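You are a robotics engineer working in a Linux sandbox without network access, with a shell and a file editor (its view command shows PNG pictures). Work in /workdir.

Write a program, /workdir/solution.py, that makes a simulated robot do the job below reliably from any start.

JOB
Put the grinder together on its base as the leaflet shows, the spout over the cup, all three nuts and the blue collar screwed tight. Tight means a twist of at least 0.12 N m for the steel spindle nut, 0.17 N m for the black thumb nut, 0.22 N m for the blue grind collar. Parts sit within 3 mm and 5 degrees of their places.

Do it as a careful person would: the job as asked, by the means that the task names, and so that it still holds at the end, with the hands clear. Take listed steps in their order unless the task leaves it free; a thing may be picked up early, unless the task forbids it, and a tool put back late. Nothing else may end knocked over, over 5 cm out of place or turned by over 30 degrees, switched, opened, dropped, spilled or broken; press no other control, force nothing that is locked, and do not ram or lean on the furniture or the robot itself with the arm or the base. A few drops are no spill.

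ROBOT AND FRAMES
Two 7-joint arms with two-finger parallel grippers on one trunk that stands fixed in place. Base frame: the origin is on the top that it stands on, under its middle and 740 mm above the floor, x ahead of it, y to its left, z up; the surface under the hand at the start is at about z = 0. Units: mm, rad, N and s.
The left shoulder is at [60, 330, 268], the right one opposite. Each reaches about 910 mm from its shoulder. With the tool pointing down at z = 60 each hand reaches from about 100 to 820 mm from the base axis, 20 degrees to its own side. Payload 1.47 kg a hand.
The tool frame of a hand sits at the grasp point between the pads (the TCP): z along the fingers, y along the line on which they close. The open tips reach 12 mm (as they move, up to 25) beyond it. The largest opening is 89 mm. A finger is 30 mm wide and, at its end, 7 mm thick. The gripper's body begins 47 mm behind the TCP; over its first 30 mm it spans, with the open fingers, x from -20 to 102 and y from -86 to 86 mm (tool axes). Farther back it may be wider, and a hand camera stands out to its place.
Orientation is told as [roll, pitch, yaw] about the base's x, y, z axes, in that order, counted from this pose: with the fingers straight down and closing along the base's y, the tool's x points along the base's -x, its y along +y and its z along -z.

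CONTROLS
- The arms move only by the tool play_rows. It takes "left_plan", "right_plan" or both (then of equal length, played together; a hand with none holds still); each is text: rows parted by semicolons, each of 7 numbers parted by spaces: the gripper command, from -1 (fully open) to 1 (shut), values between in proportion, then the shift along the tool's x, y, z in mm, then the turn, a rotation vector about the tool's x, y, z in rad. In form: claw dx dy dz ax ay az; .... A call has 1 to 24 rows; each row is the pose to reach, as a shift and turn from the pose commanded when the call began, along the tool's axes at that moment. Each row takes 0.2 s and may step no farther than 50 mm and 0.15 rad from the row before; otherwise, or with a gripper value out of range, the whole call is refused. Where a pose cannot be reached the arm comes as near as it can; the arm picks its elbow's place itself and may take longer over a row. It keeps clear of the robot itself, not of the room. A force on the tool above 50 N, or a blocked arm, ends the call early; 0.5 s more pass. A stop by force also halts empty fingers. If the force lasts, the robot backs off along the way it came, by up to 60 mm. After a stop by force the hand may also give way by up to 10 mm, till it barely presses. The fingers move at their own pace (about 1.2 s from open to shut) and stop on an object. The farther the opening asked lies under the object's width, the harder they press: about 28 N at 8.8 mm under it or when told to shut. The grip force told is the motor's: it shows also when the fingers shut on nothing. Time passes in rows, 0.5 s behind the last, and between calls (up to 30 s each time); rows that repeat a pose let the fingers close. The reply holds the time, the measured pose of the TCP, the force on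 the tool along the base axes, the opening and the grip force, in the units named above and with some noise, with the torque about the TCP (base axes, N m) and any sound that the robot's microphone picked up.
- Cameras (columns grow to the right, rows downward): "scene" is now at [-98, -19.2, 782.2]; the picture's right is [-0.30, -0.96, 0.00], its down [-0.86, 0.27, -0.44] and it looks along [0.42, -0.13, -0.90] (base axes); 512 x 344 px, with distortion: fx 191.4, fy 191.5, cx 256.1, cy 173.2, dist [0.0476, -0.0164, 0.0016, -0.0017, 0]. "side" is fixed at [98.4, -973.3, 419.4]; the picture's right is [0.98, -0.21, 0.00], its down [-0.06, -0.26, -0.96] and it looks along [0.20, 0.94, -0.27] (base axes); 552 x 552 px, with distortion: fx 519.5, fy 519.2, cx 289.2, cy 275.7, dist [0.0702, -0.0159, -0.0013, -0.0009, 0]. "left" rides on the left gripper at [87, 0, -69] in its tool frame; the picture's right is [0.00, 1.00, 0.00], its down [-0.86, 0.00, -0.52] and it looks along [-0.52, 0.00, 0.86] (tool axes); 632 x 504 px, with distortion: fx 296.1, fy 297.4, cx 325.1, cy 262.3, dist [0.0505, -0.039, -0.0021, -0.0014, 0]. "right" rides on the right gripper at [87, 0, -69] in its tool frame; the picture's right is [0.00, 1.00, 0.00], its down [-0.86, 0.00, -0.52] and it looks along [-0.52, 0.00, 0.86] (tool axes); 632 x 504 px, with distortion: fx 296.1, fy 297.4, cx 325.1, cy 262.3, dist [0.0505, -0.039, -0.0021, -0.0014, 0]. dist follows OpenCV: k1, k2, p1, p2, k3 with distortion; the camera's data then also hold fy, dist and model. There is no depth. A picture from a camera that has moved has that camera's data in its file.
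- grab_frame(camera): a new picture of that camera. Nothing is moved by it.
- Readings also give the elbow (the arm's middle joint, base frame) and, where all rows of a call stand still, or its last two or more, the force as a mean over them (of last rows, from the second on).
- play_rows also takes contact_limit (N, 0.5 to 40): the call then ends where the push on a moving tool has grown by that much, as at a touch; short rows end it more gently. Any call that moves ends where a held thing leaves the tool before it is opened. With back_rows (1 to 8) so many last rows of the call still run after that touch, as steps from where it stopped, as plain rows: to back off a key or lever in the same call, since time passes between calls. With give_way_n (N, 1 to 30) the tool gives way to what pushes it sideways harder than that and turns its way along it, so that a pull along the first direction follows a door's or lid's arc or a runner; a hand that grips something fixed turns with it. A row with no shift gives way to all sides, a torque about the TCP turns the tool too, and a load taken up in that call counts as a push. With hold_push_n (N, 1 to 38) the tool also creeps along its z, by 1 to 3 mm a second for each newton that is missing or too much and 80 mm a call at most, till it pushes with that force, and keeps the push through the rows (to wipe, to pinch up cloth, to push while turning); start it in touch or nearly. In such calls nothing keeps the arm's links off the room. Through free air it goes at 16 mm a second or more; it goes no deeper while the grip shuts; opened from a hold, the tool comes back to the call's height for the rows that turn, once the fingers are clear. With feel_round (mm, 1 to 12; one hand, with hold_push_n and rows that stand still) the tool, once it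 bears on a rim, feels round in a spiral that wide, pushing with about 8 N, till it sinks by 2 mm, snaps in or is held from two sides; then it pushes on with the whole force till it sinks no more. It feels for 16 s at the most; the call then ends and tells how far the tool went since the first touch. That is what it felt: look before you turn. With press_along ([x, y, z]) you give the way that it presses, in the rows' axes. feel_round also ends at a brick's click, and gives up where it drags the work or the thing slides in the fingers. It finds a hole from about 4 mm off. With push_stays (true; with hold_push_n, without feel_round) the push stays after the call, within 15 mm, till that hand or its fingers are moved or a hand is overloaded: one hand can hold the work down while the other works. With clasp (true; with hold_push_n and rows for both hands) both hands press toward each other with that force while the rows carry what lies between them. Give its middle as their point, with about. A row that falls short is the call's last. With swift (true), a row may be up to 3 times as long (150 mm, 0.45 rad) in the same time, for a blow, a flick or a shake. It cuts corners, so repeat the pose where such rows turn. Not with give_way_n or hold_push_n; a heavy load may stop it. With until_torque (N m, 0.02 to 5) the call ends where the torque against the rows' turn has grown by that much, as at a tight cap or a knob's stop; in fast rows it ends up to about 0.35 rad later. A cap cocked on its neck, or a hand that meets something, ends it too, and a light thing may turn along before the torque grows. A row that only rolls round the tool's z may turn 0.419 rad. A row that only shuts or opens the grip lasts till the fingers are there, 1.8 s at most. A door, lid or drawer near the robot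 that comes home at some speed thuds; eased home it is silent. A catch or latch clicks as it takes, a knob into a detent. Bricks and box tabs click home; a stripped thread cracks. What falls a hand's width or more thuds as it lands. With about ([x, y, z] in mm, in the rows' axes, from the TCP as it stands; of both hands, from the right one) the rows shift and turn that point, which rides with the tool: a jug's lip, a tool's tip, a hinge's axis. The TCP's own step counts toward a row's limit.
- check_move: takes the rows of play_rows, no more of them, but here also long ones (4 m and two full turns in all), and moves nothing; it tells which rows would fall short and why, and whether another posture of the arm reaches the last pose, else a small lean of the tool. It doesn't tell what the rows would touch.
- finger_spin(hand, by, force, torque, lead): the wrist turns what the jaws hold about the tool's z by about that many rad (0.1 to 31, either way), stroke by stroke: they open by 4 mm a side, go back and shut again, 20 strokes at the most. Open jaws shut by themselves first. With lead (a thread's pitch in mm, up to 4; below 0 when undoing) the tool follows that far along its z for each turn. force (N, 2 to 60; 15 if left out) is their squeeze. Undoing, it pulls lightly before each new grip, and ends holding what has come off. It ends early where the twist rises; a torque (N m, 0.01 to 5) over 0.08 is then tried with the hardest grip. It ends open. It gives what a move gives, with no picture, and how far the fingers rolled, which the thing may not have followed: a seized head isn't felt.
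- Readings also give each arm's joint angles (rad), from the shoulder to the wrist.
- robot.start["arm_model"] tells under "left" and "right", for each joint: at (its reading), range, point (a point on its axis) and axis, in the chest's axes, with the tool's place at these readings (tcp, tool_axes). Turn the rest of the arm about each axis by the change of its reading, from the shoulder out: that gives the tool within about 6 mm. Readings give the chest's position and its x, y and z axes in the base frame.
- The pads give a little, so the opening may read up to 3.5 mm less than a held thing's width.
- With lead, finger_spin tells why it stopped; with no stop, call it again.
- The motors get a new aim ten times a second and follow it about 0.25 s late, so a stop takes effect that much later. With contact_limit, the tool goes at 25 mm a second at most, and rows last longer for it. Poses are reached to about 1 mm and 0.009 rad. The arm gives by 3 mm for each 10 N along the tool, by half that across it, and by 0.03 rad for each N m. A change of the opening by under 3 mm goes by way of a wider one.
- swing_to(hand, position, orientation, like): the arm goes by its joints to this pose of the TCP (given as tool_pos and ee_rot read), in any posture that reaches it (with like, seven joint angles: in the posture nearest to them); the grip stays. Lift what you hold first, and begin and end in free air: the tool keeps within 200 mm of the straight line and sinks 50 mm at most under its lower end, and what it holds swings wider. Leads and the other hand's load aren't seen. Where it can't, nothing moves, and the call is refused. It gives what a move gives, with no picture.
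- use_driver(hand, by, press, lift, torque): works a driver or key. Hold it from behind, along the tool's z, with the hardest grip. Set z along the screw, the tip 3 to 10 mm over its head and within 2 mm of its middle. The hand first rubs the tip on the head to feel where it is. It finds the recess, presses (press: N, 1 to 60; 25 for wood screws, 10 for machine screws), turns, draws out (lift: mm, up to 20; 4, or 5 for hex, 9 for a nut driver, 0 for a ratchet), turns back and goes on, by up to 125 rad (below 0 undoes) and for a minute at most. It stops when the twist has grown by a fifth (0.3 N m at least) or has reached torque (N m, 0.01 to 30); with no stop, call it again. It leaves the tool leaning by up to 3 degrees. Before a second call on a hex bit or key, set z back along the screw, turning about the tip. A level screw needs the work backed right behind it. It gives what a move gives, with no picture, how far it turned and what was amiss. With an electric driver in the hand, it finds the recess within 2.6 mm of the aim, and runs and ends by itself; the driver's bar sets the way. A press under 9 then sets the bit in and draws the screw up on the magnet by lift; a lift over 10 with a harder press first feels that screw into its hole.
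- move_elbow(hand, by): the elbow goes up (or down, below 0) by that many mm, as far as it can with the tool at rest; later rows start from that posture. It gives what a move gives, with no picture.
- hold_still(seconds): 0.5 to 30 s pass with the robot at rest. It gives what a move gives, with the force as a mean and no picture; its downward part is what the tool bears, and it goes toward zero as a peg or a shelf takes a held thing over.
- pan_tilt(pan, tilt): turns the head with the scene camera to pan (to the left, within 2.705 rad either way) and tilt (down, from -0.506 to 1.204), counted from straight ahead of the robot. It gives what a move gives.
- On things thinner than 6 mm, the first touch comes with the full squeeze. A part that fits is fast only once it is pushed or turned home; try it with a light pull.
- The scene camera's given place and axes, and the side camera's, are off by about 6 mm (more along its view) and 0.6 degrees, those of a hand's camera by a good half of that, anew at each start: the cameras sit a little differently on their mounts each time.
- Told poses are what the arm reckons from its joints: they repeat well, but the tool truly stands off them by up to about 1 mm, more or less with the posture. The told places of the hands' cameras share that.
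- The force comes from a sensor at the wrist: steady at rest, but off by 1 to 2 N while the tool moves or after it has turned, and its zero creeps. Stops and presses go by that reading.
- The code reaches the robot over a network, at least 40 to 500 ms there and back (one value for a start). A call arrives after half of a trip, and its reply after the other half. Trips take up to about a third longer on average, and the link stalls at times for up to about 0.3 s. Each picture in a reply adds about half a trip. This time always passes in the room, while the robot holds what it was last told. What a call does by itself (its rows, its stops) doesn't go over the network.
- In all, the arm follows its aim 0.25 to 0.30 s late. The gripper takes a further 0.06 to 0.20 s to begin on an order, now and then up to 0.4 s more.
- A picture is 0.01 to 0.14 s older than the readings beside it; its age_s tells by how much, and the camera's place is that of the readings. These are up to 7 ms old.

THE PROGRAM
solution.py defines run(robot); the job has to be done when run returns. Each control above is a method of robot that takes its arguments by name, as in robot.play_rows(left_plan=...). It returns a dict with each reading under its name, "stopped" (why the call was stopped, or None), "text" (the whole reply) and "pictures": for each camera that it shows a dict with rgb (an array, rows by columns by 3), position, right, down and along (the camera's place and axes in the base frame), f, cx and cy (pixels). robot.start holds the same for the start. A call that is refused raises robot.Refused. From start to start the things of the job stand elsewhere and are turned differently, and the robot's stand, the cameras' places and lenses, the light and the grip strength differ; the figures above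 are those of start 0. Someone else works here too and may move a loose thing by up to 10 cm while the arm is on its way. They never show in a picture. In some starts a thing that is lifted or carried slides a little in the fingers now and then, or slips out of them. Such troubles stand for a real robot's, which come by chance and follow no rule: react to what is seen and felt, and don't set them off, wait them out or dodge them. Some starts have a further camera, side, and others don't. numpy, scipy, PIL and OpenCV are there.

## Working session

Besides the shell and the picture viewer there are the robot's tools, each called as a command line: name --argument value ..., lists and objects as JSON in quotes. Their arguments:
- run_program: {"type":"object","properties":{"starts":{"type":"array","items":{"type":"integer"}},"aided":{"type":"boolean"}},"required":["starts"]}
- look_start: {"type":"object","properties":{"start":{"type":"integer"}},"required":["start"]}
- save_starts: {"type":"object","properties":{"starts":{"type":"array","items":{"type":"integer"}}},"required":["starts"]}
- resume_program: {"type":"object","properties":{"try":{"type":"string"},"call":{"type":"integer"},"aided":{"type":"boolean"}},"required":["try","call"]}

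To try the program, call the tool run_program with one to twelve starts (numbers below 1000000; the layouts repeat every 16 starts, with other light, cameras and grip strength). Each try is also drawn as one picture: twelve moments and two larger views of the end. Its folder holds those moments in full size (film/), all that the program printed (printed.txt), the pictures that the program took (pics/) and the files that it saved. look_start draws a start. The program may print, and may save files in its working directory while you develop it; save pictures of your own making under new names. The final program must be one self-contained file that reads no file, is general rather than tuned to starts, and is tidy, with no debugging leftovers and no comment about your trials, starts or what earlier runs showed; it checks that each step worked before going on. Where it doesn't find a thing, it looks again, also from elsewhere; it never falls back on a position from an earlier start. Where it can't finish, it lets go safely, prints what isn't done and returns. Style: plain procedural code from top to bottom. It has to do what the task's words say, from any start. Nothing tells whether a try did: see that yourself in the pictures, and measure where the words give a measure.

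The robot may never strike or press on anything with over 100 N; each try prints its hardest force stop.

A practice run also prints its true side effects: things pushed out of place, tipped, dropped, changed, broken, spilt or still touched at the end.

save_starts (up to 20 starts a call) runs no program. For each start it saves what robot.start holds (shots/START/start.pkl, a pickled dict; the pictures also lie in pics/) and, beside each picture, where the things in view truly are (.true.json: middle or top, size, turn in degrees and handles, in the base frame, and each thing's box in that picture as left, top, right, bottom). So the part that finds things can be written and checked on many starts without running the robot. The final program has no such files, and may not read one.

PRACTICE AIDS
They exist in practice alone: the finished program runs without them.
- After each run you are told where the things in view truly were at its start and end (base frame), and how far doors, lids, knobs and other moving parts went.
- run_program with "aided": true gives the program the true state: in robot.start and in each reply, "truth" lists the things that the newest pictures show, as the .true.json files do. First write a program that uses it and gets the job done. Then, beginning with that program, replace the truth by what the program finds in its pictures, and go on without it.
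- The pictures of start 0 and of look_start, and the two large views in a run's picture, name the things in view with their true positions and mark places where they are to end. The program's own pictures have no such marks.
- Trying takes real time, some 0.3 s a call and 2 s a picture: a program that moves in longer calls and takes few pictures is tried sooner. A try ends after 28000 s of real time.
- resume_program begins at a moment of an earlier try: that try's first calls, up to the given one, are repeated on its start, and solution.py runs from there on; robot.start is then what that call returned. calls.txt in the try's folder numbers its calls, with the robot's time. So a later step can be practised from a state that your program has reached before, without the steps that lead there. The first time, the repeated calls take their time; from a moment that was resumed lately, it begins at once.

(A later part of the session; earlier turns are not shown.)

run_program --starts '[3,4,6,14,2,1,5,10,12,13]' --aided true

```text
start 3: the program ran to its end; ended at 798 s after 445 calls; force stops 1, the hardest at 52 N; side effects: none; picture: runs/019_start3/film.png
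truly, at the start (base frame, mm): copper grounds cup middle [148.0, 594.0, 29.0], turned -58.0 degrees; brass bush middle [71.0, 226.0, 4.0], turned -111.0 degrees; white sweeper wheel middle [259.0, -243.0, 5.0], turned 29.0 degrees; cone burr middle [418.0, 334.0, 9.0], turned -68.0 degrees; green feed worm middle [290.0, -129.0, 6.0], turned 171.0 degrees; burr housing middle [450.0, 455.0, 28.0], turned -94.0 degrees; grey ring burr middle [134.0, 166.0, 19.0], turned 167.0 degrees; red throat seal middle [184.0, 315.0, 8.0], turned -78.0 degrees; clear bean hopper middle [97.0, 58.0, 34.0], turned 29.0 degrees; yellow finger guard middle [251.0, 418.0, 13.0], turned -80.0 degrees; black hopper lid middle [209.0, 16.0, 13.0], turned 118.0 degrees; steel spindle nut middle [333.0, 63.0, 7.0], turned -119.0 degrees; black thumb nut middle [169.0, 99.0, 8.0], turned -74.0 degrees; black thumb nut middle [296.0, 356.0, 8.0], turned -51.0 degrees; blue grind collar middle [101.0, -36.0, 16.0], turned -173.0 degrees; grinder base middle [315.0, 200.0, 72.0], turned -90.0 degrees
truly, at the end (base frame, mm): copper grounds cup middle [360.0, 393.0, 29.0], turned -147.0 degrees; brass bush middle [324.0, 164.0, 82.0], turned -117.0 degrees; white sweeper wheel middle [300.0, -195.0, 5.0], turned 22.0 degrees; cone burr middle [379.0, 210.0, 91.0], turned -71.0 degrees; green feed worm middle [386.0, 70.0, 6.0], turned 11.0 degrees; burr housing middle [440.0, 242.0, 56.0], turned -101.0 degrees; grey ring burr middle [518.0, -77.0, 26.0], turned 5.0 degrees; red throat seal middle [375.0, 346.0, 25.0], turned 157.0 degrees; clear bean hopper middle [266.0, 119.0, 36.0], turned 55.0 degrees; yellow finger guard middle [285.0, 303.0, 12.0], turned -13.0 degrees; black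 hopper lid middle [242.0, 41.0, 13.0], turned 122.0 degrees; steel spindle nut middle [340.0, 85.0, 7.0], turned -97.0 degrees; black thumb nut middle [154.0, 95.0, 8.0], turned -71.0 degrees; black thumb nut middle [388.0, 257.0, 86.0], turned -129.0 degrees; blue grind collar middle [210.0, 112.0, 16.0], turned 166.0 degrees; grinder base middle [315.0, 200.0, 72.0], turned -90.0 degrees
FAILED the seal was not found

start 4: the program ran to its end; ended at 599 s after 386 calls; force stops 0; side effects: grinder base was pushed out of place; picture: runs/019_start4/film.png
truly, at the start (base frame, mm): copper grounds cup middle [112.0, -20.0, 29.0], turned -94.0 degrees; brass bush middle [127.0, -200.0, 4.0], turned -108.0 degrees; white sweeper wheel middle [366.0, -487.0, 5.0], turned 32.0 degrees; cone burr middle [192.0, -304.0, 9.0], turned 60.0 degrees; green feed worm middle [652.0, -193.0, 6.0], turned -132.0 degrees; burr housing middle [305.0, 51.0, 28.0], turned -38.0 degrees; grey ring burr middle [410.0, -43.0, 19.0], turned -91.0 degrees; red throat seal middle [74.0, 116.0, 8.0], turned 155.0 degrees; clear bean hopper middle [498.0, -115.0, 34.0], turned 43.0 degrees; yellow finger guard middle [209.0, -115.0, 13.0], turned -65.0 degrees; black hopper lid middle [461.0, -428.0, 13.0], turned 177.0 degrees; steel spindle nut middle [412.0, -322.0, 7.0], turned 21.0 degrees; black thumb nut middle [142.0, 49.0, 8.0], turned 53.0 degrees; black thumb nut middle [183.0, -192.0, 8.0], turned 106.0 degrees; blue grind collar middle [268.0, -379.0, 16.0], turned 165.0 degrees; leaflet middle [635.0, 21.0, 133.0], turned -44.0 degrees
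truly, at the end (base frame, mm): copper grounds cup middle [260.0, -95.0, 29.0], turned 167.0 degrees; brass bush middle [266.0, -99.0, 8.0], turned -94.0 degrees; white sweeper wheel middle [366.0, -497.0, 5.0], turned 31.0 degrees; cone burr middle [442.0, -277.0, 87.0], turned 87.0 degrees; green feed worm middle [500.0, -274.0, 10.0], turned -96.0 degrees; burr housing middle [411.0, -253.0, 106.0], turned -6.0 degrees; grey ring burr middle [188.0, 256.0, 27.0], turned 174.0 degrees; red throat seal middle [83.0, 89.0, 8.0], turned 157.0 degrees; clear bean hopper middle [523.0, -464.0, 29.0], turned 27.0 degrees; yellow finger guard middle [208.0, -117.0, 13.0], turned -73.0 degrees; black hopper lid middle [461.0, -433.0, 13.0], turned 175.0 degrees; steel spindle nut middle [473.0, -146.0, 7.0], turned -143.0 degrees; black thumb nut middle [258.0, -84.0, 21.0], turned 24.0 degrees; black thumb nut middle [250.0, -105.0, 22.0], turned 133.0 degrees; blue grind collar middle [326.0, -358.0, 16.0], turned 152.0 degrees; grinder base middle [409.0, -266.0, 72.0], turned -6.0 degrees

start 6: the program ran to its end; ended at 757 s after 466 calls; force stops 0; side effects: none; picture: runs/019_start6/film.png
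truly, at the start (base frame, mm): copper grounds cup middle [177.0, -45.0, 29.0], turned -162.0 degrees; brass bush middle [218.0, -325.0, 4.0], turned 172.0 degrees; white sweeper wheel middle [206.0, -408.0, 5.0], turned 67.0 degrees; cone burr middle [331.0, -323.0, 9.0], turned 143.0 degrees; green feed worm middle [157.0, -292.0, 6.0], turned 124.0 degrees; burr housing middle [439.0, 168.0, 28.0], turned 116.0 degrees; grey ring burr middle [183.0, 284.0, 19.0], turned -97.0 degrees; red throat seal middle [169.0, 156.0, 8.0], turned -131.0 degrees; clear bean hopper middle [309.0, -420.0, 34.0], turned -140.0 degrees; yellow finger guard middle [286.0, 147.0, 13.0], turned 113.0 degrees; black hopper lid middle [474.0, -127.0, 13.0], turned 113.0 degrees; steel spindle nut middle [538.0, -424.0, 7.0], turned 80.0 degrees; black thumb nut middle [206.0, 28.0, 8.0], turned 152.0 degrees; black thumb nut middle [473.0, 18.0, 8.0], turned 75.0 degrees; blue grind collar middle [464.0, -277.0, 16.0], turned 164.0 degrees; grinder base middle [315.0, -100.0, 72.0], turned -90.0 degrees
truly, at the end (base frame, mm): copper grounds cup middle [261.0, -80.0, 45.0], turned -51.0 degrees; brass bush middle [382.0, -331.0, 4.0], turned 165.0 degrees; white sweeper wheel middle [524.0, -181.0, 5.0], turned -2.0 degrees; cone burr middle [329.0, -300.0, 9.0], turned 164.0 degrees; green feed worm middle [342.0, -268.0, 11.0], turned -169.0 degrees; burr housing middle [400.0, 62.0, 28.0], turned -168.0 degrees; grey ring burr middle [347.0, 288.0, 19.0], turned -94.0 degrees; red throat seal middle [341.0, -78.0, 97.0], turned -73.0 degrees; clear bean hopper middle [388.0, -151.0, 107.0], turned -40.0 degrees; yellow finger guard middle [329.0, -57.0, 103.0], turned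 132.0 degrees; black hopper lid middle [476.0, -130.0, 13.0], turned 110.0 degrees; steel spindle nut middle [526.0, -274.0, 7.0], turned 97.0 degrees; black thumb nut middle [276.0, -114.0, 21.0], turned -142.0 degrees; black thumb nut middle [421.0, 8.0, 12.0], turned -159.0 degrees; blue grind collar middle [468.0, -228.0, 16.0], turned 166.0 degrees
FAILED the worm was not found

start 14: the program ran to its end; ended at 735 s after 453 calls; force stops 0; side effects: none; picture: runs/019_start14/film.png
truly, at the start (base frame, mm): copper grounds cup middle [188.0, 84.0, 29.0], turned 144.0 degrees; brass bush middle [55.0, -403.0, 4.0], turned 151.0 degrees; white sweeper wheel middle [435.0, -332.0, 5.0], turned 81.0 degrees; cone burr middle [465.0, -241.0, 9.0], turned 31.0 degrees; green feed worm middle [117.0, -244.0, 6.0], turned -91.0 degrees; burr housing middle [458.0, -2.0, 28.0], turned 91.0 degrees; grey ring burr middle [315.0, 2.0, 19.0], turned -44.0 degrees; red throat seal middle [326.0, 101.0, 8.0], turned -162.0 degrees; clear bean hopper middle [228.0, -588.0, 34.0], turned 16.0 degrees; yellow finger guard middle [453.0, 148.0, 13.0], turned -171.0 degrees; black hopper lid middle [451.0, -550.0, 13.0], turned 38.0 degrees; steel spindle nut middle [134.0, -159.0, 7.0], turned 79.0 degrees; black thumb nut middle [467.0, -141.0, 8.0], turned -74.0 degrees; black thumb nut middle [189.0, -98.0, 8.0], turned -23.0 degrees; blue grind collar middle [282.0, -391.0, 16.0], turned 151.0 degrees; grinder base middle [315.0, -200.0, 72.0], turned -90.0 degrees
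truly, at the end (base frame, mm): copper grounds cup middle [213.0, 25.0, 29.0], turned 110.0 degrees; brass bush middle [55.0, -403.0, 4.0], turned 151.0 degrees; white sweeper wheel middle [457.0, -295.0, 5.0], turned -109.0 degrees; cone burr middle [541.0, -170.0, 14.0], turned 104.0 degrees; green feed worm middle [281.0, -119.0, 6.0], turned -93.0 degrees; burr housing middle [380.0, -66.0, 30.0], turned -130.0 degrees; grey ring burr middle [236.0, -26.0, 19.0], turned -154.0 degrees; red throat seal middle [330.0, 66.0, 8.0], turned -162.0 degrees; clear bean hopper middle [434.0, -381.0, 34.0], turned 21.0 degrees; yellow finger guard middle [381.0, -158.0, 91.0], turned -160.0 degrees; black hopper lid middle [393.0, -238.0, 91.0], turned 66.0 degrees; steel spindle nut middle [151.0, -54.0, 7.0], turned 66.0 degrees; black thumb nut middle [406.0, -64.0, 8.0], turned 94.0 degrees; black thumb nut middle [189.0, -98.0, 8.0], turned -23.0 degrees; blue grind collar middle [336.0, -384.0, 16.0], turned -153.0 degrees; grinder base middle [315.0, -200.0, 72.0], turned -90.0 degrees
FAILED the bush was not found

start 2: the program ran to its end; ended at 530 s after 339 calls; force stops 0; side effects: none; picture: runs/019_start2/film.png
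truly, at the start (base frame, mm): copper grounds cup middle [470.0, 535.0, 29.0], turned 163.0 degrees; brass bush middle [114.0, 140.0, 4.0], turned 144.0 degrees; white sweeper wheel middle [21.0, 135.0, 5.0], turned 99.0 degrees; cone burr middle [332.0, -84.0, 9.0], turned 59.0 degrees; green feed worm middle [375.0, 29.0, 6.0], turned 157.0 degrees; burr housing middle [729.0, 158.0, 28.0], turned -41.0 degrees; grey ring burr middle [359.0, 455.0, 19.0], turned 80.0 degrees; red throat seal middle [289.0, 345.0, 8.0], turned 114.0 degrees; clear bean hopper middle [175.0, -95.0, 34.0], turned -163.0 degrees; yellow finger guard middle [567.0, 502.0, 13.0], turned -87.0 degrees; black hopper lid middle [143.0, 204.0, 13.0], turned 128.0 degrees; steel spindle nut middle [289.0, -21.0, 7.0], turned -3.0 degrees; black thumb nut middle [546.0, 375.0, 8.0], turned 130.0 degrees; black thumb nut middle [473.0, 386.0, 8.0], turned -122.0 degrees; blue grind collar middle [499.0, 92.0, 16.0], turned -58.0 degrees; leaflet middle [546.0, -95.0, 133.0], turned -131.0 degrees
truly, at the end (base frame, mm): copper grounds cup middle [504.0, 439.0, 26.0], turned -129.0 degrees; brass bush middle [356.0, 142.0, 82.0], turned -155.0 degrees; white sweeper wheel middle [307.0, 104.0, 5.0], turned 177.0 degrees; cone burr middle [331.0, -86.0, 9.0], turned 50.0 degrees; green feed worm middle [392.0, 126.0, 84.0], turned 142.0 degrees; burr housing middle [732.0, 161.0, 28.0], turned -44.0 degrees; grey ring burr middle [315.0, 447.0, 27.0], turned 94.0 degrees; red throat seal middle [720.0, 417.0, 25.0], turned -161.0 degrees; clear bean hopper middle [274.0, -11.0, 29.0], turned 179.0 degrees; yellow finger guard middle [739.0, 369.0, 12.0], turned -110.0 degrees; black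 hopper lid middle [209.0, 113.0, 13.0], turned 114.0 degrees; steel spindle nut middle [355.0, 48.0, 7.0], turned -110.0 degrees; black thumb nut middle [447.0, 202.0, 86.0], turned 113.0 degrees; black thumb nut middle [481.0, 397.0, 8.0], turned -109.0 degrees; blue grind collar middle [477.0, 122.0, 16.0], turned -60.0 degrees; leaflet middle [546.0, -95.0, 133.0], turned -131.0 degrees

start 1: the program ran to its end; ended at 766 s after 414 calls; force stops 0; side effects: none; picture: runs/019_start1/film.png
truly, at the start (base frame, mm): copper grounds cup middle [285.0, 77.0, 29.0], turned 59.0 degrees; brass bush middle [373.0, -267.0, 4.0], turned 113.0 degrees; white sweeper wheel middle [192.0, -248.0, 5.0], turned 43.0 degrees; cone burr middle [477.0, -137.0, 9.0], turned 49.0 degrees; green feed worm middle [197.0, -354.0, 6.0], turned -36.0 degrees; burr housing middle [445.0, 132.0, 28.0], turned -72.0 degrees; grey ring burr middle [284.0, -259.0, 19.0], turned -4.0 degrees; red throat seal middle [142.0, -27.0, 8.0], turned -51.0 degrees; clear bean hopper middle [450.0, -307.0, 34.0], turned -88.0 degrees; yellow finger guard middle [321.0, 185.0, 13.0], turned 95.0 degrees; black hopper lid middle [334.0, -465.0, 13.0], turned -43.0 degrees; steel spindle nut middle [110.0, -223.0, 7.0], turned -130.0 degrees; black thumb nut middle [395.0, 345.0, 8.0], turned 116.0 degrees; black thumb nut middle [315.0, 275.0, 8.0], turned -144.0 degrees; blue grind collar middle [150.0, -132.0, 16.0], turned -18.0 degrees; grinder base middle [315.0, -100.0, 72.0], turned -90.0 degrees
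truly, at the end (base frame, mm): copper grounds cup middle [128.0, 104.0, 26.0], turned 76.0 degrees; brass bush middle [374.0, -267.0, 4.0], turned 112.0 degrees; white sweeper wheel middle [361.0, -279.0, 11.0], turned 14.0 degrees; cone burr middle [466.0, -132.0, 9.0], turned 43.0 degrees; green feed worm middle [319.0, -291.0, 11.0], turned -59.0 degrees; burr housing middle [470.0, 146.0, 28.0], turned -85.0 degrees; grey ring burr middle [257.0, -219.0, 19.0], turned -118.0 degrees; red throat seal middle [312.0, -66.0, 86.0], turned -84.0 degrees; clear bean hopper middle [454.0, -299.0, 34.0], turned -88.0 degrees; yellow finger guard middle [359.0, -88.0, 97.0], turned 97.0 degrees; black hopper lid middle [392.0, -225.0, 13.0], turned -34.0 degrees; steel spindle nut middle [110.0, -223.0, 7.0], turned -130.0 degrees; black thumb nut middle [395.0, 345.0, 8.0], turned 116.0 degrees; black thumb nut middle [356.0, -151.0, 86.0], turned 131.0 degrees; blue grind collar middle [158.0, -135.0, 16.0], turned -10.0 degrees
FAILED the spindle nut could not be picked up

start 5: the program ran to its end; ended at 771 s after 494 calls; force stops 0; side effects: none; picture: runs/019_start5/film.png
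truly, at the start (base frame, mm): copper grounds cup middle [464.0, 36.0, 29.0], turned 105.0 degrees; brass bush middle [341.0, -429.0, 4.0], turned -45.0 degrees; white sweeper wheel middle [177.0, -308.0, 5.0], turned 169.0 degrees; cone burr middle [300.0, -373.0, 9.0], turned -68.0 degrees; green feed worm middle [120.0, -135.0, 6.0], turned 172.0 degrees; burr housing middle [504.0, 217.0, 28.0], turned 142.0 degrees; grey ring burr middle [146.0, -45.0, 19.0], turned 155.0 degrees; red throat seal middle [246.0, 57.0, 8.0], turned -180.0 degrees; clear bean hopper middle [481.0, -74.0, 34.0], turned -60.0 degrees; yellow finger guard middle [115.0, 179.0, 13.0], turned -43.0 degrees; black hopper lid middle [397.0, -531.0, 13.0], turned 57.0 degrees; steel spindle nut middle [465.0, -267.0, 7.0], turned 108.0 degrees; black thumb nut middle [230.0, 336.0, 8.0], turned -145.0 degrees; black thumb nut middle [259.0, 277.0, 8.0], turned 6.0 degrees; blue grind collar middle [392.0, -291.0, 16.0], turned -95.0 degrees; grinder base middle [315.0, -100.0, 72.0], turned -90.0 degrees
truly, at the end (base frame, mm): copper grounds cup middle [489.0, 50.0, 29.0], turned 116.0 degrees; brass bush middle [348.0, -136.0, 82.0], turned 57.0 degrees; white sweeper wheel middle [487.0, -365.0, 5.0], turned -12.0 degrees; cone burr middle [364.0, -239.0, 9.0], turned -65.0 degrees; green feed worm middle [233.0, 30.0, 6.0], turned 18.0 degrees; burr housing middle [474.0, -4.0, 28.0], turned -141.0 degrees; grey ring burr middle [282.0, 24.0, 19.0], turned -133.0 degrees; red throat seal middle [349.0, -100.0, 99.0], turned -168.0 degrees; clear bean hopper middle [486.0, -104.0, 29.0], turned -23.0 degrees; yellow finger guard middle [162.0, 39.0, 13.0], turned 9.0 degrees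; black hopper lid middle [439.0, -339.0, 13.0], turned 79.0 degrees; steel spindle nut middle [364.0, -106.0, 91.0], turned 107.0 degrees; black thumb nut middle [230.0, 336.0, 8.0], turned -145.0 degrees; black thumb nut middle [325.0, -37.0, 86.0], turned 98.0 degrees; blue grind collar middle [414.0, -240.0, 16.0], turned -67.0 degrees

start 10: the program ran to its end; ended at 811 s after 482 calls; force stops 0; side effects: none; picture: runs/019_start10/film.png
truly, at the start (base frame, mm): copper grounds cup middle [195.0, 416.0, 29.0], turned 124.0 degrees; brass bush middle [112.0, 131.0, 4.0], turned -121.0 degrees; white sweeper wheel middle [402.0, -183.0, 5.0], turned 160.0 degrees; cone burr middle [63.0, -164.0, 9.0], turned 114.0 degrees; green feed worm middle [244.0, -242.0, 6.0], turned -78.0 degrees; burr housing middle [433.0, 226.0, 28.0], turned -90.0 degrees; grey ring burr middle [140.0, 49.0, 19.0], turned -5.0 degrees; red throat seal middle [481.0, 383.0, 8.0], turned -71.0 degrees; clear bean hopper middle [450.0, -292.0, 34.0], turned 87.0 degrees; yellow finger guard middle [187.0, 184.0, 13.0], turned 107.0 degrees; black hopper lid middle [309.0, -151.0, 13.0], turned 118.0 degrees; steel spindle nut middle [250.0, -327.0, 7.0], turned 146.0 degrees; black thumb nut middle [316.0, 158.0, 8.0], turned 6.0 degrees; black thumb nut middle [183.0, 335.0, 8.0], turned -97.0 degrees; blue grind collar middle [173.0, -89.0, 16.0], turned -101.0 degrees; grinder base middle [315.0, 0.0, 72.0], turned -90.0 degrees
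truly, at the end (base frame, mm): copper grounds cup middle [406.0, 368.0, 26.0], turned 48.0 degrees; brass bush middle [320.0, 33.0, 82.0], turned -80.0 degrees; white sweeper wheel middle [449.0, -129.0, 5.0], turned 137.0 degrees; cone burr middle [417.0, -115.0, 9.0], turned 75.0 degrees; green feed worm middle [308.0, -99.0, 6.0], turned -25.0 degrees; burr housing middle [499.0, 170.0, 30.0], turned -48.0 degrees; grey ring burr middle [138.0, 52.0, 19.0], turned -4.0 degrees; red throat seal middle [489.0, 312.0, 8.0], turned -79.0 degrees; clear bean hopper middle [475.0, -92.0, 29.0], turned -104.0 degrees; yellow finger guard middle [240.0, 19.0, 24.0], turned 95.0 degrees; black hopper lid middle [352.0, -132.0, 13.0], turned 164.0 degrees; steel spindle nut middle [391.0, -196.0, 7.0], turned 136.0 degrees; black thumb nut middle [343.0, 128.0, 8.0], turned 86.0 degrees; black thumb nut middle [397.0, 78.0, 86.0], turned -105.0 degrees; blue grind collar middle [238.0, -40.0, 25.0], turned -105.0 degrees

start 12: the program ran to its end; ended at 631 s after 364 calls; force stops 0; side effects: none; picture: runs/019_start12/film.png
truly, at the start (base frame, mm): copper grounds cup middle [257.0, 210.0, 29.0], turned -171.0 degrees; brass bush middle [406.0, -75.0, 4.0], turned 134.0 degrees; white sweeper wheel middle [130.0, 35.0, 5.0], turned -173.0 degrees; cone burr middle [449.0, -15.0, 9.0], turned -178.0 degrees; green feed worm middle [224.0, -194.0, 6.0], turned -159.0 degrees; burr housing middle [383.0, 210.0, 28.0], turned 72.0 degrees; grey ring burr middle [402.0, -191.0, 19.0], turned -36.0 degrees; red throat seal middle [251.0, 331.0, 8.0], turned 118.0 degrees; clear bean hopper middle [337.0, -330.0, 34.0], turned 38.0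 degrees; yellow finger guard middle [25.0, 221.0, 13.0], turned -102.0 degrees; black hopper lid middle [184.0, -449.0, 13.0], turned 51.0 degrees; steel spindle nut middle [185.0, -324.0, 7.0], turned -64.0 degrees; black thumb nut middle [408.0, 54.0, 8.0], turned 11.0 degrees; black thumb nut middle [273.0, 135.0, 8.0], turned -78.0 degrees; blue grind collar middle [296.0, -223.0, 16.0], turned 93.0 degrees; grinder base middle [265.0, -50.0, 72.0], turned -90.0 degrees
truly, at the end (base frame, mm): copper grounds cup middle [270.0, 88.0, 29.0], turned 104.0 degrees; brass bush middle [381.0, -71.0, 4.0], turned -5.0 degrees; white sweeper wheel middle [202.0, -10.0, 15.0], turned -132.0 degrees; cone burr middle [401.0, -31.0, 14.0], turned 37.0 degrees; green feed worm middle [269.0, -197.0, 6.0], turned 165.0 degrees; burr housing middle [382.0, 201.0, 28.0], turned 80.0 degrees; grey ring burr middle [382.0, -137.0, 19.0], turned -35.0 degrees; red throat seal middle [298.0, -47.0, 92.0], turned 117.0 degrees; clear bean hopper middle [317.0, -243.0, 29.0], turned -42.0 degrees; yellow finger guard middle [113.0, 52.0, 13.0], turned -45.0 degrees; black hopper lid middle [325.0, -419.0, 13.0], turned 42.0 degrees; steel spindle nut middle [323.0, -83.0, 85.0], turned -58.0 degrees; black thumb nut middle [386.0, -4.0, 8.0], turned 11.0 degrees; black thumb nut middle [273.0, 135.0, 8.0], turned -78.0 degrees; blue grind collar middle [275.0, -190.0, 16.0], turned -11.0 degrees

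start 13: the program ran to its end; ended at 574 s after 347 calls; force stops 0; side effects: none; picture: runs/019_start13/film.png
truly, at the start (base frame, mm): copper grounds cup middle [171.0, -14.0, 29.0], turned -135.0 degrees; brass bush middle [245.0, 18.0, 4.0], turned 140.0 degrees; white sweeper wheel middle [475.0, -134.0, 5.0], turned -7.0 degrees; cone burr middle [309.0, -452.0, 9.0], turned 145.0 degrees; green feed worm middle [465.0, -293.0, 6.0], turned 40.0 degrees; burr housing middle [565.0, 124.0, 28.0], turned -58.0 degrees; grey ring burr middle [71.0, 176.0, 19.0], turned -48.0 degrees; red throat seal middle [116.0, -104.0, 8.0], turned 150.0 degrees; clear bean hopper middle [145.0, -437.0, 34.0], turned 2.0 degrees; yellow finger guard middle [280.0, 289.0, 13.0], turned 18.0 degrees; black hopper lid middle [384.0, -260.0, 13.0], turned -131.0 degrees; steel spindle nut middle [489.0, -392.0, 7.0], turned 150.0 degrees; black thumb nut middle [235.0, 190.0, 8.0], turned -117.0 degrees; black thumb nut middle [376.0, 93.0, 8.0], turned 161.0 degrees; blue grind collar middle [451.0, -500.0, 16.0], turned -99.0 degrees; grinder base middle [315.0, -100.0, 72.0], turned -90.0 degrees
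truly, at the end (base frame, mm): copper grounds cup middle [76.0, 20.0, 26.0], turned 0.0 degrees; brass bush middle [272.0, 19.0, 4.0], turned 151.0 degrees; white sweeper wheel middle [459.0, -130.0, 5.0], turned -23.0 degrees; cone burr middle [380.0, -298.0, 9.0], turned 168.0 degrees; green feed worm middle [406.0, -194.0, 6.0], turned 150.0 degrees; burr housing middle [456.0, -35.0, 28.0], turned -84.0 degrees; grey ring burr middle [117.0, -28.0, 26.0], turned -179.0 degrees; red throat seal middle [267.0, -81.0, 24.0], turned 141.0 degrees; clear bean hopper middle [446.0, -167.0, 29.0], turned 168.0 degrees; yellow finger guard middle [369.0, 150.0, 13.0], turned 32.0 degrees; black hopper lid middle [381.0, -229.0, 13.0], turned -93.0 degrees; steel spindle nut middle [484.0, -325.0, 7.0], turned 148.0 degrees; black thumb nut middle [261.0, 156.0, 8.0], turned -127.0 degrees; black thumb nut middle [387.0, 50.0, 12.0], turned -122.0 degrees; blue grind collar middle [516.0, -154.0, 16.0], turned -69.0 degrees
```

```bash
cd /workdir; for s in 3 4 6 14 2 1 5 10 12 13; do echo "== $s"; grep "DROP" runs/019_start$s/notes.txt | python3 -c "
import sys,re
for l in sys.stdin:
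    l=re.sub(r'array|\(|\)|\[|\]|,',' ',l); w=l.split(); i=w.index('row'); k=' '.join(w[2:i]); r=w[i+1:]
    real='real' in r; r=[x for x in r if x not in('of','at','real')]
    f=lambda x: str(round(float(x)))
    if len(r)<15: print(' ',k,r[0],r[1],'z',f(r[4]),'uv',f(r[5]),f(r[6]),'NONE',real); continue
    print(' ',k.ljust(11),r[0]+'/'+r[1],'z',f(r[4]),'uv',f(r[5]),f(r[6]),'| d',round((float(r[7])**2+float(r[8])**2)**.5),'tilt',r[10],'z',f(r[11]),f(r[12]),'uv',f(r[13]),f(r[14]),'REAL' if real else '')
"; done
```

```text
== 3
  cup         17/34 z 112 uv -35 221 | d 35 tilt 0 z 0 58 uv -4 205 
  bush        10/13 z 161 uv -21 -29 | d 9 tilt 0 z 78 86 uv -26 -36 
  sweeper     4/21 z 86 uv -38 -382 | d 16 tilt 0 z 0 10 uv -47 -395 
  cone        8/10 z 182 uv 9 11 | d 24 tilt 14 z 77 104 uv 33 10 
  worm        16/17 z 193 uv 1 0 | d 135 tilt 180 z 0 12 uv 37 -130 
  spindle nut 3/12 z 118 uv -9 -109 | d 6 tilt 0 z 0 13 uv -9 -115 
  housing     10/13 z 182 uv 33 36 | d 57 tilt 76 z -5 117 uv 90 41 
  thumb nut   3/7 z 120 uv -24 115 | d 268 tilt 0 z 0 15 uv -180 -102 
  thumb nut   7/15 z 156 uv 12 55 | d 26 tilt 180 z 78 93 uv 38 57 
  ring        6/9 z 179 uv -43 -41 | d 317 tilt 82 z -11 63 uv 170 -276 
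  collar      7/14 z 98 uv -135 -93 | d 8 tilt 0 z 0 32 uv -128 -89 
  hopper      8/14 z 127 uv -61 -73 | d 24 tilt 10 z -4 77 uv -83 -82 
  guard       5/11 z 117 uv -3 119 | d 65 tilt 133 z -20 44 uv -66 102 
  lid         3/10 z 103 uv -85 -142 | d 27 tilt 0 z 0 25 uv -107 -160 
== 4
  cup         15/29 z 112 uv -31 144 | d 6 tilt 0 z 0 58 uv -35 148 
  bush        6/13 z 97 uv -25 128 | d 17 tilt 0 z 4 12 uv -34 142 
  sweeper     1/14 z 86 uv -235 -205 | d 10 tilt 0 z 0 10 uv -242 -212 
  cone        8/10 z 182 uv -11 -11 | d 23 tilt 12 z 77 103 uv -30 -24 
  worm        2/12 z 88 uv 157 -168 | d 153 tilt 90 z -3 24 uv 20 -97 
  spindle nut 7/10 z 164 uv -13 -27 | d 95 tilt 0 z 0 13 uv 81 -38 
  housing     11/12 z 185 uv -3 0 | d 18 tilt 0 z 78 134 uv -21 -2 
  thumb nut   7/12 z 104 uv -19 143 | d 31 tilt 80 z 6 39 uv -49 148 
  thumb nut   7/16 z 100 uv -38 139 | d 15 tilt 77 z 6 39 uv -49 148 
  ring        7/8 z 185 uv 0 0 | d 477 tilt 82 z -6 59 uv 160 449 
  collar      4/11 z 98 uv -147 -64 | d 9 tilt 0 z 0 32 uv -155 -70 
  seal        2/18 z 90 uv -29 402 | d 3 tilt 0 z 0 16 uv -32 404 
  hopper      7/8 z 172 uv 0 0 | d 3 tilt 16 z 105 192 uv 1 -3 
  guard       1/9 z 87 uv -86 169 | d 2 tilt 0 z 0 25 uv -87 169 
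  lid         1/11 z 92 uv -126 -230 | d 5 tilt 0 z 0 25 uv -129 -233 
== 6
  cup         17/24 z 123 uv -83 17 | d 6 tilt 0 z 16 74 uv -88 20 
  bush        2/12 z 86 uv 45 -212 | d 22 tilt 180 z 0 8 uv 33 -231 
  sweeper     11/16 z 138 uv 51 -59 | d 126 tilt 180 z 0 10 uv 175 -81 
  cone        4/12 z 91 uv 8 -149 | d 59 tilt 180 z 0 18 uv -20 -201 
  spindle nut 6/16 z 89 uv 149 -169 | d 29 tilt 180 z 0 13 uv 177 -174 
  housing     12/25 z 137 uv 57 134 | d 29 tilt 0 z 0 56 uv 51 162 
  thumb nut   4/9 z 100 uv 63 86 | d 24 tilt 90 z -2 26 uv 72 108 
  thumb nut   7/12 z 136 uv -58 4 | d 24 tilt 90 z 5 37 uv -73 -14 
  ring        1/17 z 104 uv -19 389 | d 17 tilt 0 z 0 38 uv -3 388 
  collar      2/10 z 98 uv 104 -147 | d 25 tilt 0 z 0 32 uv 119 -128 
  seal        10/11 z 191 uv 0 0 | d 24 tilt 45 z 71 124 uv -8 22 
  hopper      12/15 z 184 uv 12 -33 | d 19 tilt 0 z 78 146 uv 23 -49 
  guard       11/12 z 177 uv 0 0 | d 48 tilt 41 z 75 131 uv -20 43 
  lid         1/8 z 72 uv 126 -28 | d 2 tilt 0 z 0 25 uv 127 -30 
== 14
  cup         6/25 z 112 uv -135 221 | d 4 tilt 0 z 0 58 uv -137 225 
  sweeper     4/10 z 116 uv 58 -72 | d 54 tilt 0 z 0 10 uv 107 -94 
  cone        6/8 z 182 uv 15 -3 | d 180 tilt 119 z -11 38 uv 191 30 
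  worm        6/12 z 99 uv -61 77 | d 9 tilt 0 z 0 12 uv -69 82 
  spindle nut 2/12 z 89 uv -171 142 | d 28 tilt 0 z 0 13 uv -199 147 
  housing     8/28 z 137 uv 75 134 | d 55 tilt 130 z -60 119 uv 21 145 
  thumb nut   3/7 z 120 uv 58 67 | d 222 tilt 0 z 0 15 uv -161 103 
  thumb nut   3/9 z 100 uv 77 40 | d 99 tilt 180 z 0 15 uv 56 136 
  ring        3/10 z 119 uv -23 156 | d 92 tilt 180 z 0 38 uv -114 175 
  collar      5/10 z 128 uv -12 -95 | d 89 tilt 180 z 0 32 uv -14 -184 
  seal        2/13 z 90 uv -13 275 | d 10 tilt 0 z 0 16 uv -20 267 
  hopper      15/17 z 184 uv 0 0 | d 199 tilt 180 z 0 68 uv 84 -181 
  guard       13/15 z 162 uv 21 28 | d 18 tilt 0 z 78 103 uv 31 42 
  lid         13/16 z 167 uv 35 -37 | d 8 tilt 0 z 78 103 uv 43 -38 
== 2
  cup         4/23 z 112 uv -152 268 | d 49 tilt 90 z -9 62 uv -105 257 
  bush        12/15 z 161 uv 1 -34 | d 14 tilt 0 z 78 86 uv 2 -48 
  sweeper     8/15 z 116 uv -14 -130 | d 22 tilt 0 z 0 10 uv -6 -109 
  cone        1/12 z 91 uv 145 -224 | d 2 tilt 0 z 0 18 uv 146 -226 
  worm        6/9 z 163 uv 42 -39 | d 6 tilt 0 z 78 90 uv 39 -34 
  spindle nut 4/11 z 99 uv 46 -131 | d 27 tilt 180 z 0 13 uv 68 -115 
  housing     13/19 z 185 uv 104 79 | d 214 tilt 0 z 0 56 uv 254 232 
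  thumb nut   2/9 z 90 uv -65 181 | d 79 tilt 0 z 0 15 uv -29 251 
  thumb nut   8/14 z 142 uv 21 55 | d 5 tilt 0 z 78 93 uv 24 59 
  ring        7/12 z 134 uv -58 81 | d 159 tilt 82 z -8 62 uv -215 105 
  collar      2/9 z 109 uv 114 16 | d 15 tilt 0 z 0 32 uv 101 24 
  seal        6/10 z 133 uv -68 34 | d 393 tilt 90 z -5 54 uv 64 404 
  hopper      6/15 z 109 uv 10 -173 | d 58 tilt 69 z -12 70 uv 52 -214 
  guard       4/16 z 87 uv -48 274 | d 193 tilt 133 z -18 43 uv 112 384 
  lid         2/10 z 92 uv -63 -160 | d 22 tilt 0 z 0 25 uv -82 -172 
== 1
  cup         14/25 z 123 uv -52 75 | d 213 tilt 90 z -6 58 uv -223 203 
  bush        1/10 z 86 uv 24 -166 | d 1 tilt 0 z 0 8 uv 25 -167 
  sweeper     5/14 z 86 uv 19 -163 | d 18 tilt 16 z -2 24 uv 12 -179 
  cone        2/10 z 91 uv 109 -28 | d 15 tilt 0 z 0 18 uv 123 -34 
  worm        5/12 z 88 uv 18 -162 | d 56 tilt 90 z -1 22 uv -30 -191 
  housing     2/11 z 107 uv 105 208 | d 41 tilt 0 z 0 56 uv 119 247 
  thumb nut   10/15 z 104 uv 18 147 | d 299 tilt 0 z 0 15 uv 43 445 
  thumb nut   10/11 z 190 uv 0 -66 | d 16 tilt 0 z 78 93 uv 6 -51 
  ring        5/9 z 156 uv -18 -74 | d 88 tilt 180 z 0 38 uv -92 -119 
  collar      3/10 z 98 uv -151 -9 | d 49 tilt 0 z 0 32 uv -192 -36 
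  seal        8/11 z 165 uv -28 20 | d 18 tilt 0 z 78 94 uv -38 34 
  hopper      2/11 z 109 uv 95 -173 | d 27 tilt 0 z 0 68 uv 105 -198 
  guard       12/13 z 178 uv 0 0 | d 15 tilt 0 z 84 109 uv 9 12 
  lid         9/15 z 122 uv 44 -129 | d 4 tilt 0 z 0 25 uv 43 -125 
== 5
  cup         2/28 z 112 uv 109 128 | d 16 tilt 0 z 0 58 uv 121 138 
  bush        14/15 z 192 uv 0 0 | d 35 tilt 180 z 78 86 uv -1 -35 
  sweeper     7/15 z 97 uv 48 -155 | d 22 tilt 0 z 32 42 uv 49 -177 
  cone        7/14 z 121 uv 12 -125 | d 14 tilt 0 z 0 18 uv 15 -139 
  worm        7/16 z 88 uv -99 57 | d 43 tilt 180 z 0 12 uv -89 99 
  spindle nut 8/10 z 178 uv 12 -11 | d 4 tilt 0 z 84 97 uv 13 -7 
  housing     16/22 z 182 uv 58 73 | d 71 tilt 0 z 0 56 uv 124 97 
  thumb nut   10/16 z 90 uv 27 158 | d 315 tilt 0 z 0 15 uv -119 437 
  thumb nut   13/32 z 120 uv -23 60 | d 4 tilt 0 z 78 93 uv -24 64 
  ring        6/10 z 147 uv -72 37 | d 88 tilt 180 z 0 38 uv -67 125 
  collar      8/9 z 188 uv 0 0 | d 153 tilt 180 z 0 32 uv 65 -139 
  seal        8/9 z 188 uv -1 0 | d 2 tilt 22 z 79 119 uv 0 1 
  hopper      1/9 z 109 uv 130 -91 | d 89 tilt 69 z -22 79 uv 137 -3 
  guard       2/11 z 87 uv -180 154 | d 15 tilt 0 z 0 25 uv -187 140 
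  lid         7/17 z 92 uv 93 -236 | d 3 tilt 0 z 0 25 uv 90 -238 
== 10
  cup         1/30 z 112 uv -20 390 | d 65 tilt 90 z -8 60 uv 28 345 
  bush        6/9 z 161 uv -22 24 | d 12 tilt 0 z 78 86 uv -30 33 
  sweeper     3/10 z 116 uv 46 -122 | d 6 tilt 0 z 0 10 uv 44 -116 
  cone 6 13 z 121 uv 12 -130 NONE False
  worm 7 12 z 141 uv 12 -83 NONE False
  spindle nut 8 17 z 89 uv 42 -187 NONE False
  housing 7 11 z 160 uv 44 65 NONE False
  thumb nut 2 10 z 90 uv -28 145 NONE False
  thumb nut 12 19 z 118 uv 45 70 NONE False
  ring 1 10 z 104 uv -210 48 NONE False
  collar 4 9 z 109 uv -97 -35 NONE False
  seal 3 16 z 90 uv 136 314 NONE False
  hopper      10/14 z 184 uv 39 -53 | d 94 tilt 69 z -21 78 uv 125 -92 
  guard       6/9 z 162 uv -63 22 | d 47 tilt 95 z -13 60 uv -110 19 
  lid         6/11 z 145 uv -13 -79 | d 55 tilt 180 z 0 25 uv 2 -132 
== 12
  cup         14/26 z 142 uv -22 121 | d 19 tilt 0 z 0 58 uv -30 138 
  bush        5/8 z 161 uv 52 -8 | d 32 tilt 180 z 0 8 uv 81 -21 
  sweeper     8/10 z 177 uv -18 4 | d 88 tilt 29 z -5 36 uv -98 40 
  cone        8/11 z 166 uv 35 13 | d 67 tilt 119 z -8 35 uv 101 19 
  worm        3/9 z 118 uv -41 -89 | d 56 tilt 45 z -3 25 uv -38 -145 
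  spindle nut 14/17 z 164 uv 18 -29 | d 7 tilt 0 z 78 91 uv 23 -33 
  housing     4/30 z 107 uv 70 240 | d 17 tilt 0 z 0 56 uv 81 251 
  thumb nut   1/7 z 91 uv 108 103 | d 158 tilt 0 z 0 15 uv -28 185 
  thumb nut   3/9 z 100 uv 79 38 | d 11 tilt 0 z 0 15 uv 86 46 
  ring        3/8 z 115 uv 69 -78 | d 16 tilt 0 z 0 38 uv 82 -87 
  collar      5/9 z 150 uv 11 -77 | d 72 tilt 180 z 0 32 uv -24 -140 
  seal        17/18 z 191 uv 1 0 | d 4 tilt 0 z 84 100 uv -2 3 
  hopper      6/14 z 120 uv 53 -145 | d 60 tilt 90 z -8 66 uv 18 -193 
  guard       2/11 z 87 uv -183 99 | d 5 tilt 0 z 0 25 uv -187 101 
  lid         3/17 z 92 uv 40 -346 | d 27 tilt 0 z 0 25 uv 26 -369 
== 13
  cup         14/24 z 122 uv -99 40 | d 79 tilt 90 z -7 59 uv -138 108 
  bush        2/9 z 97 uv -85 94 | d 11 tilt 0 z 0 8 uv -94 101 
  sweeper     1/9 z 86 uv 125 -34 | d 2 tilt 0 z 0 10 uv 124 -35 
  cone        7/16 z 91 uv 32 -195 | d 3 tilt 0 z 0 18 uv 30 -198 
  worm        7/11 z 163 uv 43 -46 | d 4 tilt 0 z 78 90 uv 41 -49 
  spindle nut 3/14 z 89 uv 131 -222 | d 4 tilt 0 z 0 13 uv 134 -225 
  housing     9/14 z 182 uv 105 74 | d 9 tilt 0 z 0 56 uv 106 65 
  thumb nut   2/8 z 90 uv 24 162 | d 18 tilt 90 z -2 26 uv 37 150 
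  thumb nut   1/16 z 90 uv -115 290 | d 42 tilt 0 z 0 15 uv -89 256 
  ring        5/11 z 115 uv -113 80 | d 121 tilt 82 z -11 63 uv -233 72 
  collar      12/16 z 150 uv 51 -60 | d 114 tilt 0 z 0 32 uv 165 -54 
  seal        10/12 z 178 uv -16 6 | d 69 tilt 22 z 3 44 uv -83 19 
  hopper      16/18 z 184 uv 0 0 | d 117 tilt 91 z -12 71 uv 96 -67 
  guard       8/18 z 87 uv 18 240 | d 10 tilt 0 z 0 25 uv 19 250 
  lid         2/13 z 103 uv 34 -128 | d 3 tilt 0 z 0 25 uv 31 -129 
```

```bash
cd /workdir; p(){ awk "/STEP $2/{f=1} f{print} /FAILED|DROP/{if(f) exit}" runs/019_start$1/notes.txt | cut -c1-${3:-250} | head -${4:-14}; }; echo == 3; p 3 seal; echo == 6; p 6 worm; echo == 14; p 14 bush; echo == 1; p 1 "spindle nut" 200 24; grep -h "stop\|miss" runs/019_start{3,4}/notes.txt | grep -v "changed by as much" | cut -c1-250
```

```text
== 3
[510] STEP seal
[513]   straighten [ 1.22 -0.77 -0.55  2.95 -0.47  0.94 -0.78] [ 0.76 -0.78 -0.01  2.88 -0.01  1.04 -1.12]
[517]   close [(0.93, 'seal', [-0.1, -0.5], 0, 0), (0.19, 'hopper', [14.4, -1.5], 0, 0)]
[517]   grip seal left r 125 roll 0.2 tilt -0.45 room 20
[522]   low [14.62  0.65 32.03] dz -0.3 shift [-1.15  0.87  0.55] 0.54
[525]   shut 48.4 [14.55  0.   32.5 ] shift [-1.25  0.02  0.6 ] 0.0 0.52
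[529]   stop play_rows stopped in row 10 (left hand): the force on the tool passed its limit at 52 N (the readings are from after the stop); the commanded pose is now the me
[529]   set down [332.11 380.34  35.66   0.18  -0.45] [10.09  1.86 38.64 -0.   -0.  ] 25.5
[531]   LOST seal between [184.02 315.95] [341.15 382.01]
[542]   close []
[554]   close []
[560]   close [(0.17, 'hopper', [-2.5, -0.3], 0, 0)]
[589]   straighten [-0.72 -0.89 -0.41  2.38 -0.31  1.61  0.4 ] [-1.35 -0.79 -0.02  2.4  -0.02  1.53  0.02]
[601]   straighten [-0.49 -0.41  0.8   2.11  0.38  1.04 -0.29] [ 0.38 -0.04  0.07  1.79  0.    1.39 -0.01]
== 6
[263] STEP worm
[266]   close [(0.75, 'worm', [0.3, -0.1], 0, 0), (0.29, 'hopper', [11.6, -0.7], 0, 0)]
[266]   check [ 158.18 -291.54   30.52    0.18   -0.45] right hand would fall short: row 5 (row 5: the arm would meet the robot's body; short by 79.0 mm and 0.0 rad; another posture of the arm reaches the last pose)
[266]   check [ 160.94 -291.05   30.59    0.18   -0.6 ] right hand would fall short: row 7 (row 7: the arm would meet the robot's body; short by 75.0 mm and 0.0 rad; another posture of the arm reaches the last pose)
[266]   check [ 157.88 -290.97   30.52    0.78   -0.45] right hand would fall short: row 6 (row 6: the arm would meet the robot's body; short by 78.0 mm and 0.0 rad; another posture of the arm reaches the last pose)
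[266]   check [ 159.89 -289.     30.59    0.78   -0.6 ] right hand would fall short: row 7 (row 7: the arm would meet the robot's body; short by 75.0 mm and 0.0 rad; another posture of the arm reaches the last pose)
[266]   check [ 159.75 -294.59   30.59   -0.82   -0.6 ] right hand would fall short: row 11, 12 (row 11: the arm would meet the robot's body; short by 6.0 mm and 0.07 rad; no clear posture reaches the last pose from here)
[266]   check [ 157.09 -287.83   30.59    1.58   -0.6 ] right hand would fall short: row 11, 12 (row 11: the arm would meet the robot's body; short by 5.0 mm and 0.052 rad; no clear posture reaches the last pose from here)
[266]   check [ 156.28 -286.15   30.27   -1.42    0.7 ] right hand would fall short: row 12, 13, 14, 15, 16, 17 (row 12: the arm would meet the robot's body; short by 9.0 mm and 0.14 rad; no clear posture reaches the last pose from here)
[266]   grip worm right r 104 roll -3.0 tilt 0.7 room 16
[277]   low [-14.97   0.26  27.14] dz 0.1 shift [ 0.34 -0.97  0.28] 0.66
[279]   shut 20.7 [-14.97   0.    27.01] shift [ 0.39 -0.31  0.33] 0.0 0.71
[279]   check [ 334.42 -277.69   30.32   -2.72    0.7 ] right hand would fall short: row 1 (row 1: the arm would meet the robot's body; short by 70.0 mm and 0.0 rad; another posture of the arm reaches the last pose)
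[279]   check [ 334.75 -338.94   30.32   -2.94    0.7 ] right hand would fall short: row 1 (row 1: the arm would meet the robot's body; short by 70.0 mm and 0.0 rad; another posture of the arm reaches the last pose)
== 14
[140] STEP bush
[175]   straighten [ 0.63 -0.77  0.41  2.32  0.28  1.54 -0.33] [ 1.21 -0.68  0.02  2.33  0.02  1.49 -0.02]
[185]   straighten [ 0.5  -0.34 -0.65  2.11 -0.28  1.02  0.21] [ 0.   -0.04 -0.24  1.78 -0.01  1.39  0.01]
[198]   swing refused right [-17.9  -92.7  330.6    1.89   0.  ]
[198]   straighten [ 1.04 -0.97  0.49  2.37  0.4   1.66 -0.52] [ 1.03 -0.95  0.49  2.37  0.4   1.67 -0.52]
[210]   straighten [-0.62 -0.93 -0.46  2.37 -0.36  1.64  0.46] [-1.43 -0.79  0.02  2.39  0.01  1.54 -0.03]
[211]   close [(0.64, 'bush', [0.0, -0.3], 0, 0)]
[211]   check [  54.87 -408.76   30.1    -1.64   -0.6 ] right hand would fall short: row 5, 6 (row 5: the arm would meet the robot's body; short by 12.0 mm and 0.052 rad; no clear posture reaches the last pose from here)
[211]   check [  57.74 -407.76   30.1    -0.84   -0.6 ] right hand would fall short: row 8, 9, 10 (row 8: the arm would meet the robot's body; short by 7.0 mm and 0.052 rad; no clear posture reaches the last pose from here)
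[211]   check [  53.3  -413.56   28.28    1.36    0.9 ] right hand would fall short: row 13, 14, 15 (row 13: the arm would meet the robot's body; short by 8.0 mm and 0.175 rad; no clear posture reaches the last pose from here)
[211]   check [  55.8  -413.72   28.28   -4.64    0.9 ] right hand would fall short: row 12, 13, 14, 15 (row 12: the arm would meet the robot's body; short by 6.0 mm and 0.122 rad; no clear posture reaches the last pose from here)
[211]   check [  52.71 -407.93   30.1    -2.24   -0.6 ] right hand would fall short: row 7, 8 (row 7: the arm would meet the robot's body; short by 18.0 mm and 0.105 rad; no clear posture reaches the last pose from here)
[211]   check [  52.67 -416.54   25.7     1.36    1.1 ] right hand would fall short: row 13, 14, 15 (row 13: the arm would meet the robot's body; short by 3.0 mm and 0.07 rad; no clear posture reaches the last pose from here; it does with the tool tu
[211]   check [  56.03 -416.76   25.7    -4.64    1.1 ] right hand would fall short: row 13, 14, 15 (row 13: the arm would meet the robot's body; short by 10.0 mm and 0.262 rad; no clear posture reaches the last pose from here; it does with the tool 
== 1
[333] STEP spindle nut
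[337]   close [(0.61, 'spindle nut', [-2.4, -0.5], 0, 0), (0.3, 'spindle nut', [9.5, 7.8], 0, 0), (0.29, 'hopper', [-0.7, -1.1], 0, 0), (0.18, 'spindle nut', [88.7, -49.2], 0, 0)]
[337]   grip spindle nut right r 455 roll 0.2 tilt 0.0 room 23
[342]   low [ 0.11  0.42 29.1 ] dz 0.1 shift [-0.21 -0.23  0.  ] 0.39
[344]   gap 31.7
[350]   close [(0.6, 'spindle nut', [-0.5, 2.2], 0, 0), (0.36, 'spindle nut', [-99.8, -131.0], 0, 0), (0.36, 'spindle nut', [-112.6, -127.0], 0, 0), (0.29, 'hopper', [4.0, -1.5], 0, 0)]
[350]   grip spindle nut right r 456 roll -1.0 tilt 0.0 room 26
[355]   low [-0.19  0.11 29.3 ] dz 0.3 shift [-0.72 -0.29  0.  ] 0.34
[358]   gap 30.7
[362]   close [(0.59, 'spindle nut', [0.1, -0.8], 0, 0), (0.32, 'hopper', [6.0, 0.3], 0, 0), (0.31, 'spindle nut', [11.3, 6.6], 0, 0), (0.25, 'spindle nut', [-88.8, -96.4], 0, 0)]
[362]   grip spindle nut right r 456 roll 0.4 tilt -0.15 room 17
[368]   low [10.14 -0.01 28.61] dz -0.1 shift [ 0.39 -0.74 -0.06] 0.39
[370]   gap 32.0
[375]   close [(0.6, 'spindle nut', [-1.3, 0.9], 0, 0), (0.34, 'hopper', [4.9, 0.4], 0, 0), (0.3, 'spindle nut', [12.5, 1.7], 0, 0)]
[375]   grip spindle nut right r 455 roll -0.2 tilt 0.3 room 16
[380]   low [-12.26   0.01  29.18] dz 0.2 shift [-1.57  0.49 -0.49] 0.45
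[382]   gap 32.0
[387]   straighten [ 0.41  0.25 -0.02  2.52 -0.46  0.09  0.6 ] [ 0.28  0.05  0.17  2.2  -0.01  0.89  0.2 ]
[389]   close [(0.59, 'spindle nut', [0.0, 0.9], 0, 0), (0.33, 'hopper', [5.6, 0.3], 0, 0), (0.31, 'spindle nut', [11.4, 8.2], 0, 0)]
[389]   grip spindle nut right r 455 roll 0.6 tilt -0.3 room 16
[396]   low [10.54  0.43 29.82] dz 0.3 shift [-1.98  0.22  0.61] 0.47
[398]   gap 30.7
[403]   close [(0.59, 'spindle nut', [-1.7, 0.6], 0, 0), (0.3, 'hopper', [2.8, 0.1], 0, 0), (0.28, 'spindle nut', [11.9, 2.7], 0, 0)]
[403]   grip spindle nut right r 454 roll 0.8 tilt -0.45 room 13
[529]   stop play_rows stopped in row 10 (left hand): the force on the tool passed its limit at 52 N (the readings are from after the stop); the commanded pose is now the me
[612]   travel miss left [-20.82  93.42 330.    -1.9    0.  ] [ 3.82 -5.12 -1.7   6.31  0.01] [ 1.2  -0.89  0.41  2.39  0.32  1.59 -0.39]
[616]   travel miss left [-20.82  93.42 330.    -1.9    0.  ] [ 3.72 -4.92 -1.6   6.31  0.  ] [ 1.82 -0.78  0.04  2.4   0.03  1.52 -0.03]
[722]   stop play_rows stopped in row 7 (left hand): the held thing left the tool; the commanded pose is now the measured one
[741]   travel miss left [302.95 421.04  58.96   0.76   0.  ] [ 6.75  1.66 14.24 -0.01  0.01] [-0.46 -0.43  0.11  2.96  0.13  0.58  0.29]
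[205]   stop play_rows stopped in row 8 (right hand): the held thing left the tool; the commanded pose is now the measured one
[581]   stop play_rows stopped in row 13 (right hand): the held thing left the tool; the commanded pose is now the measured one
```

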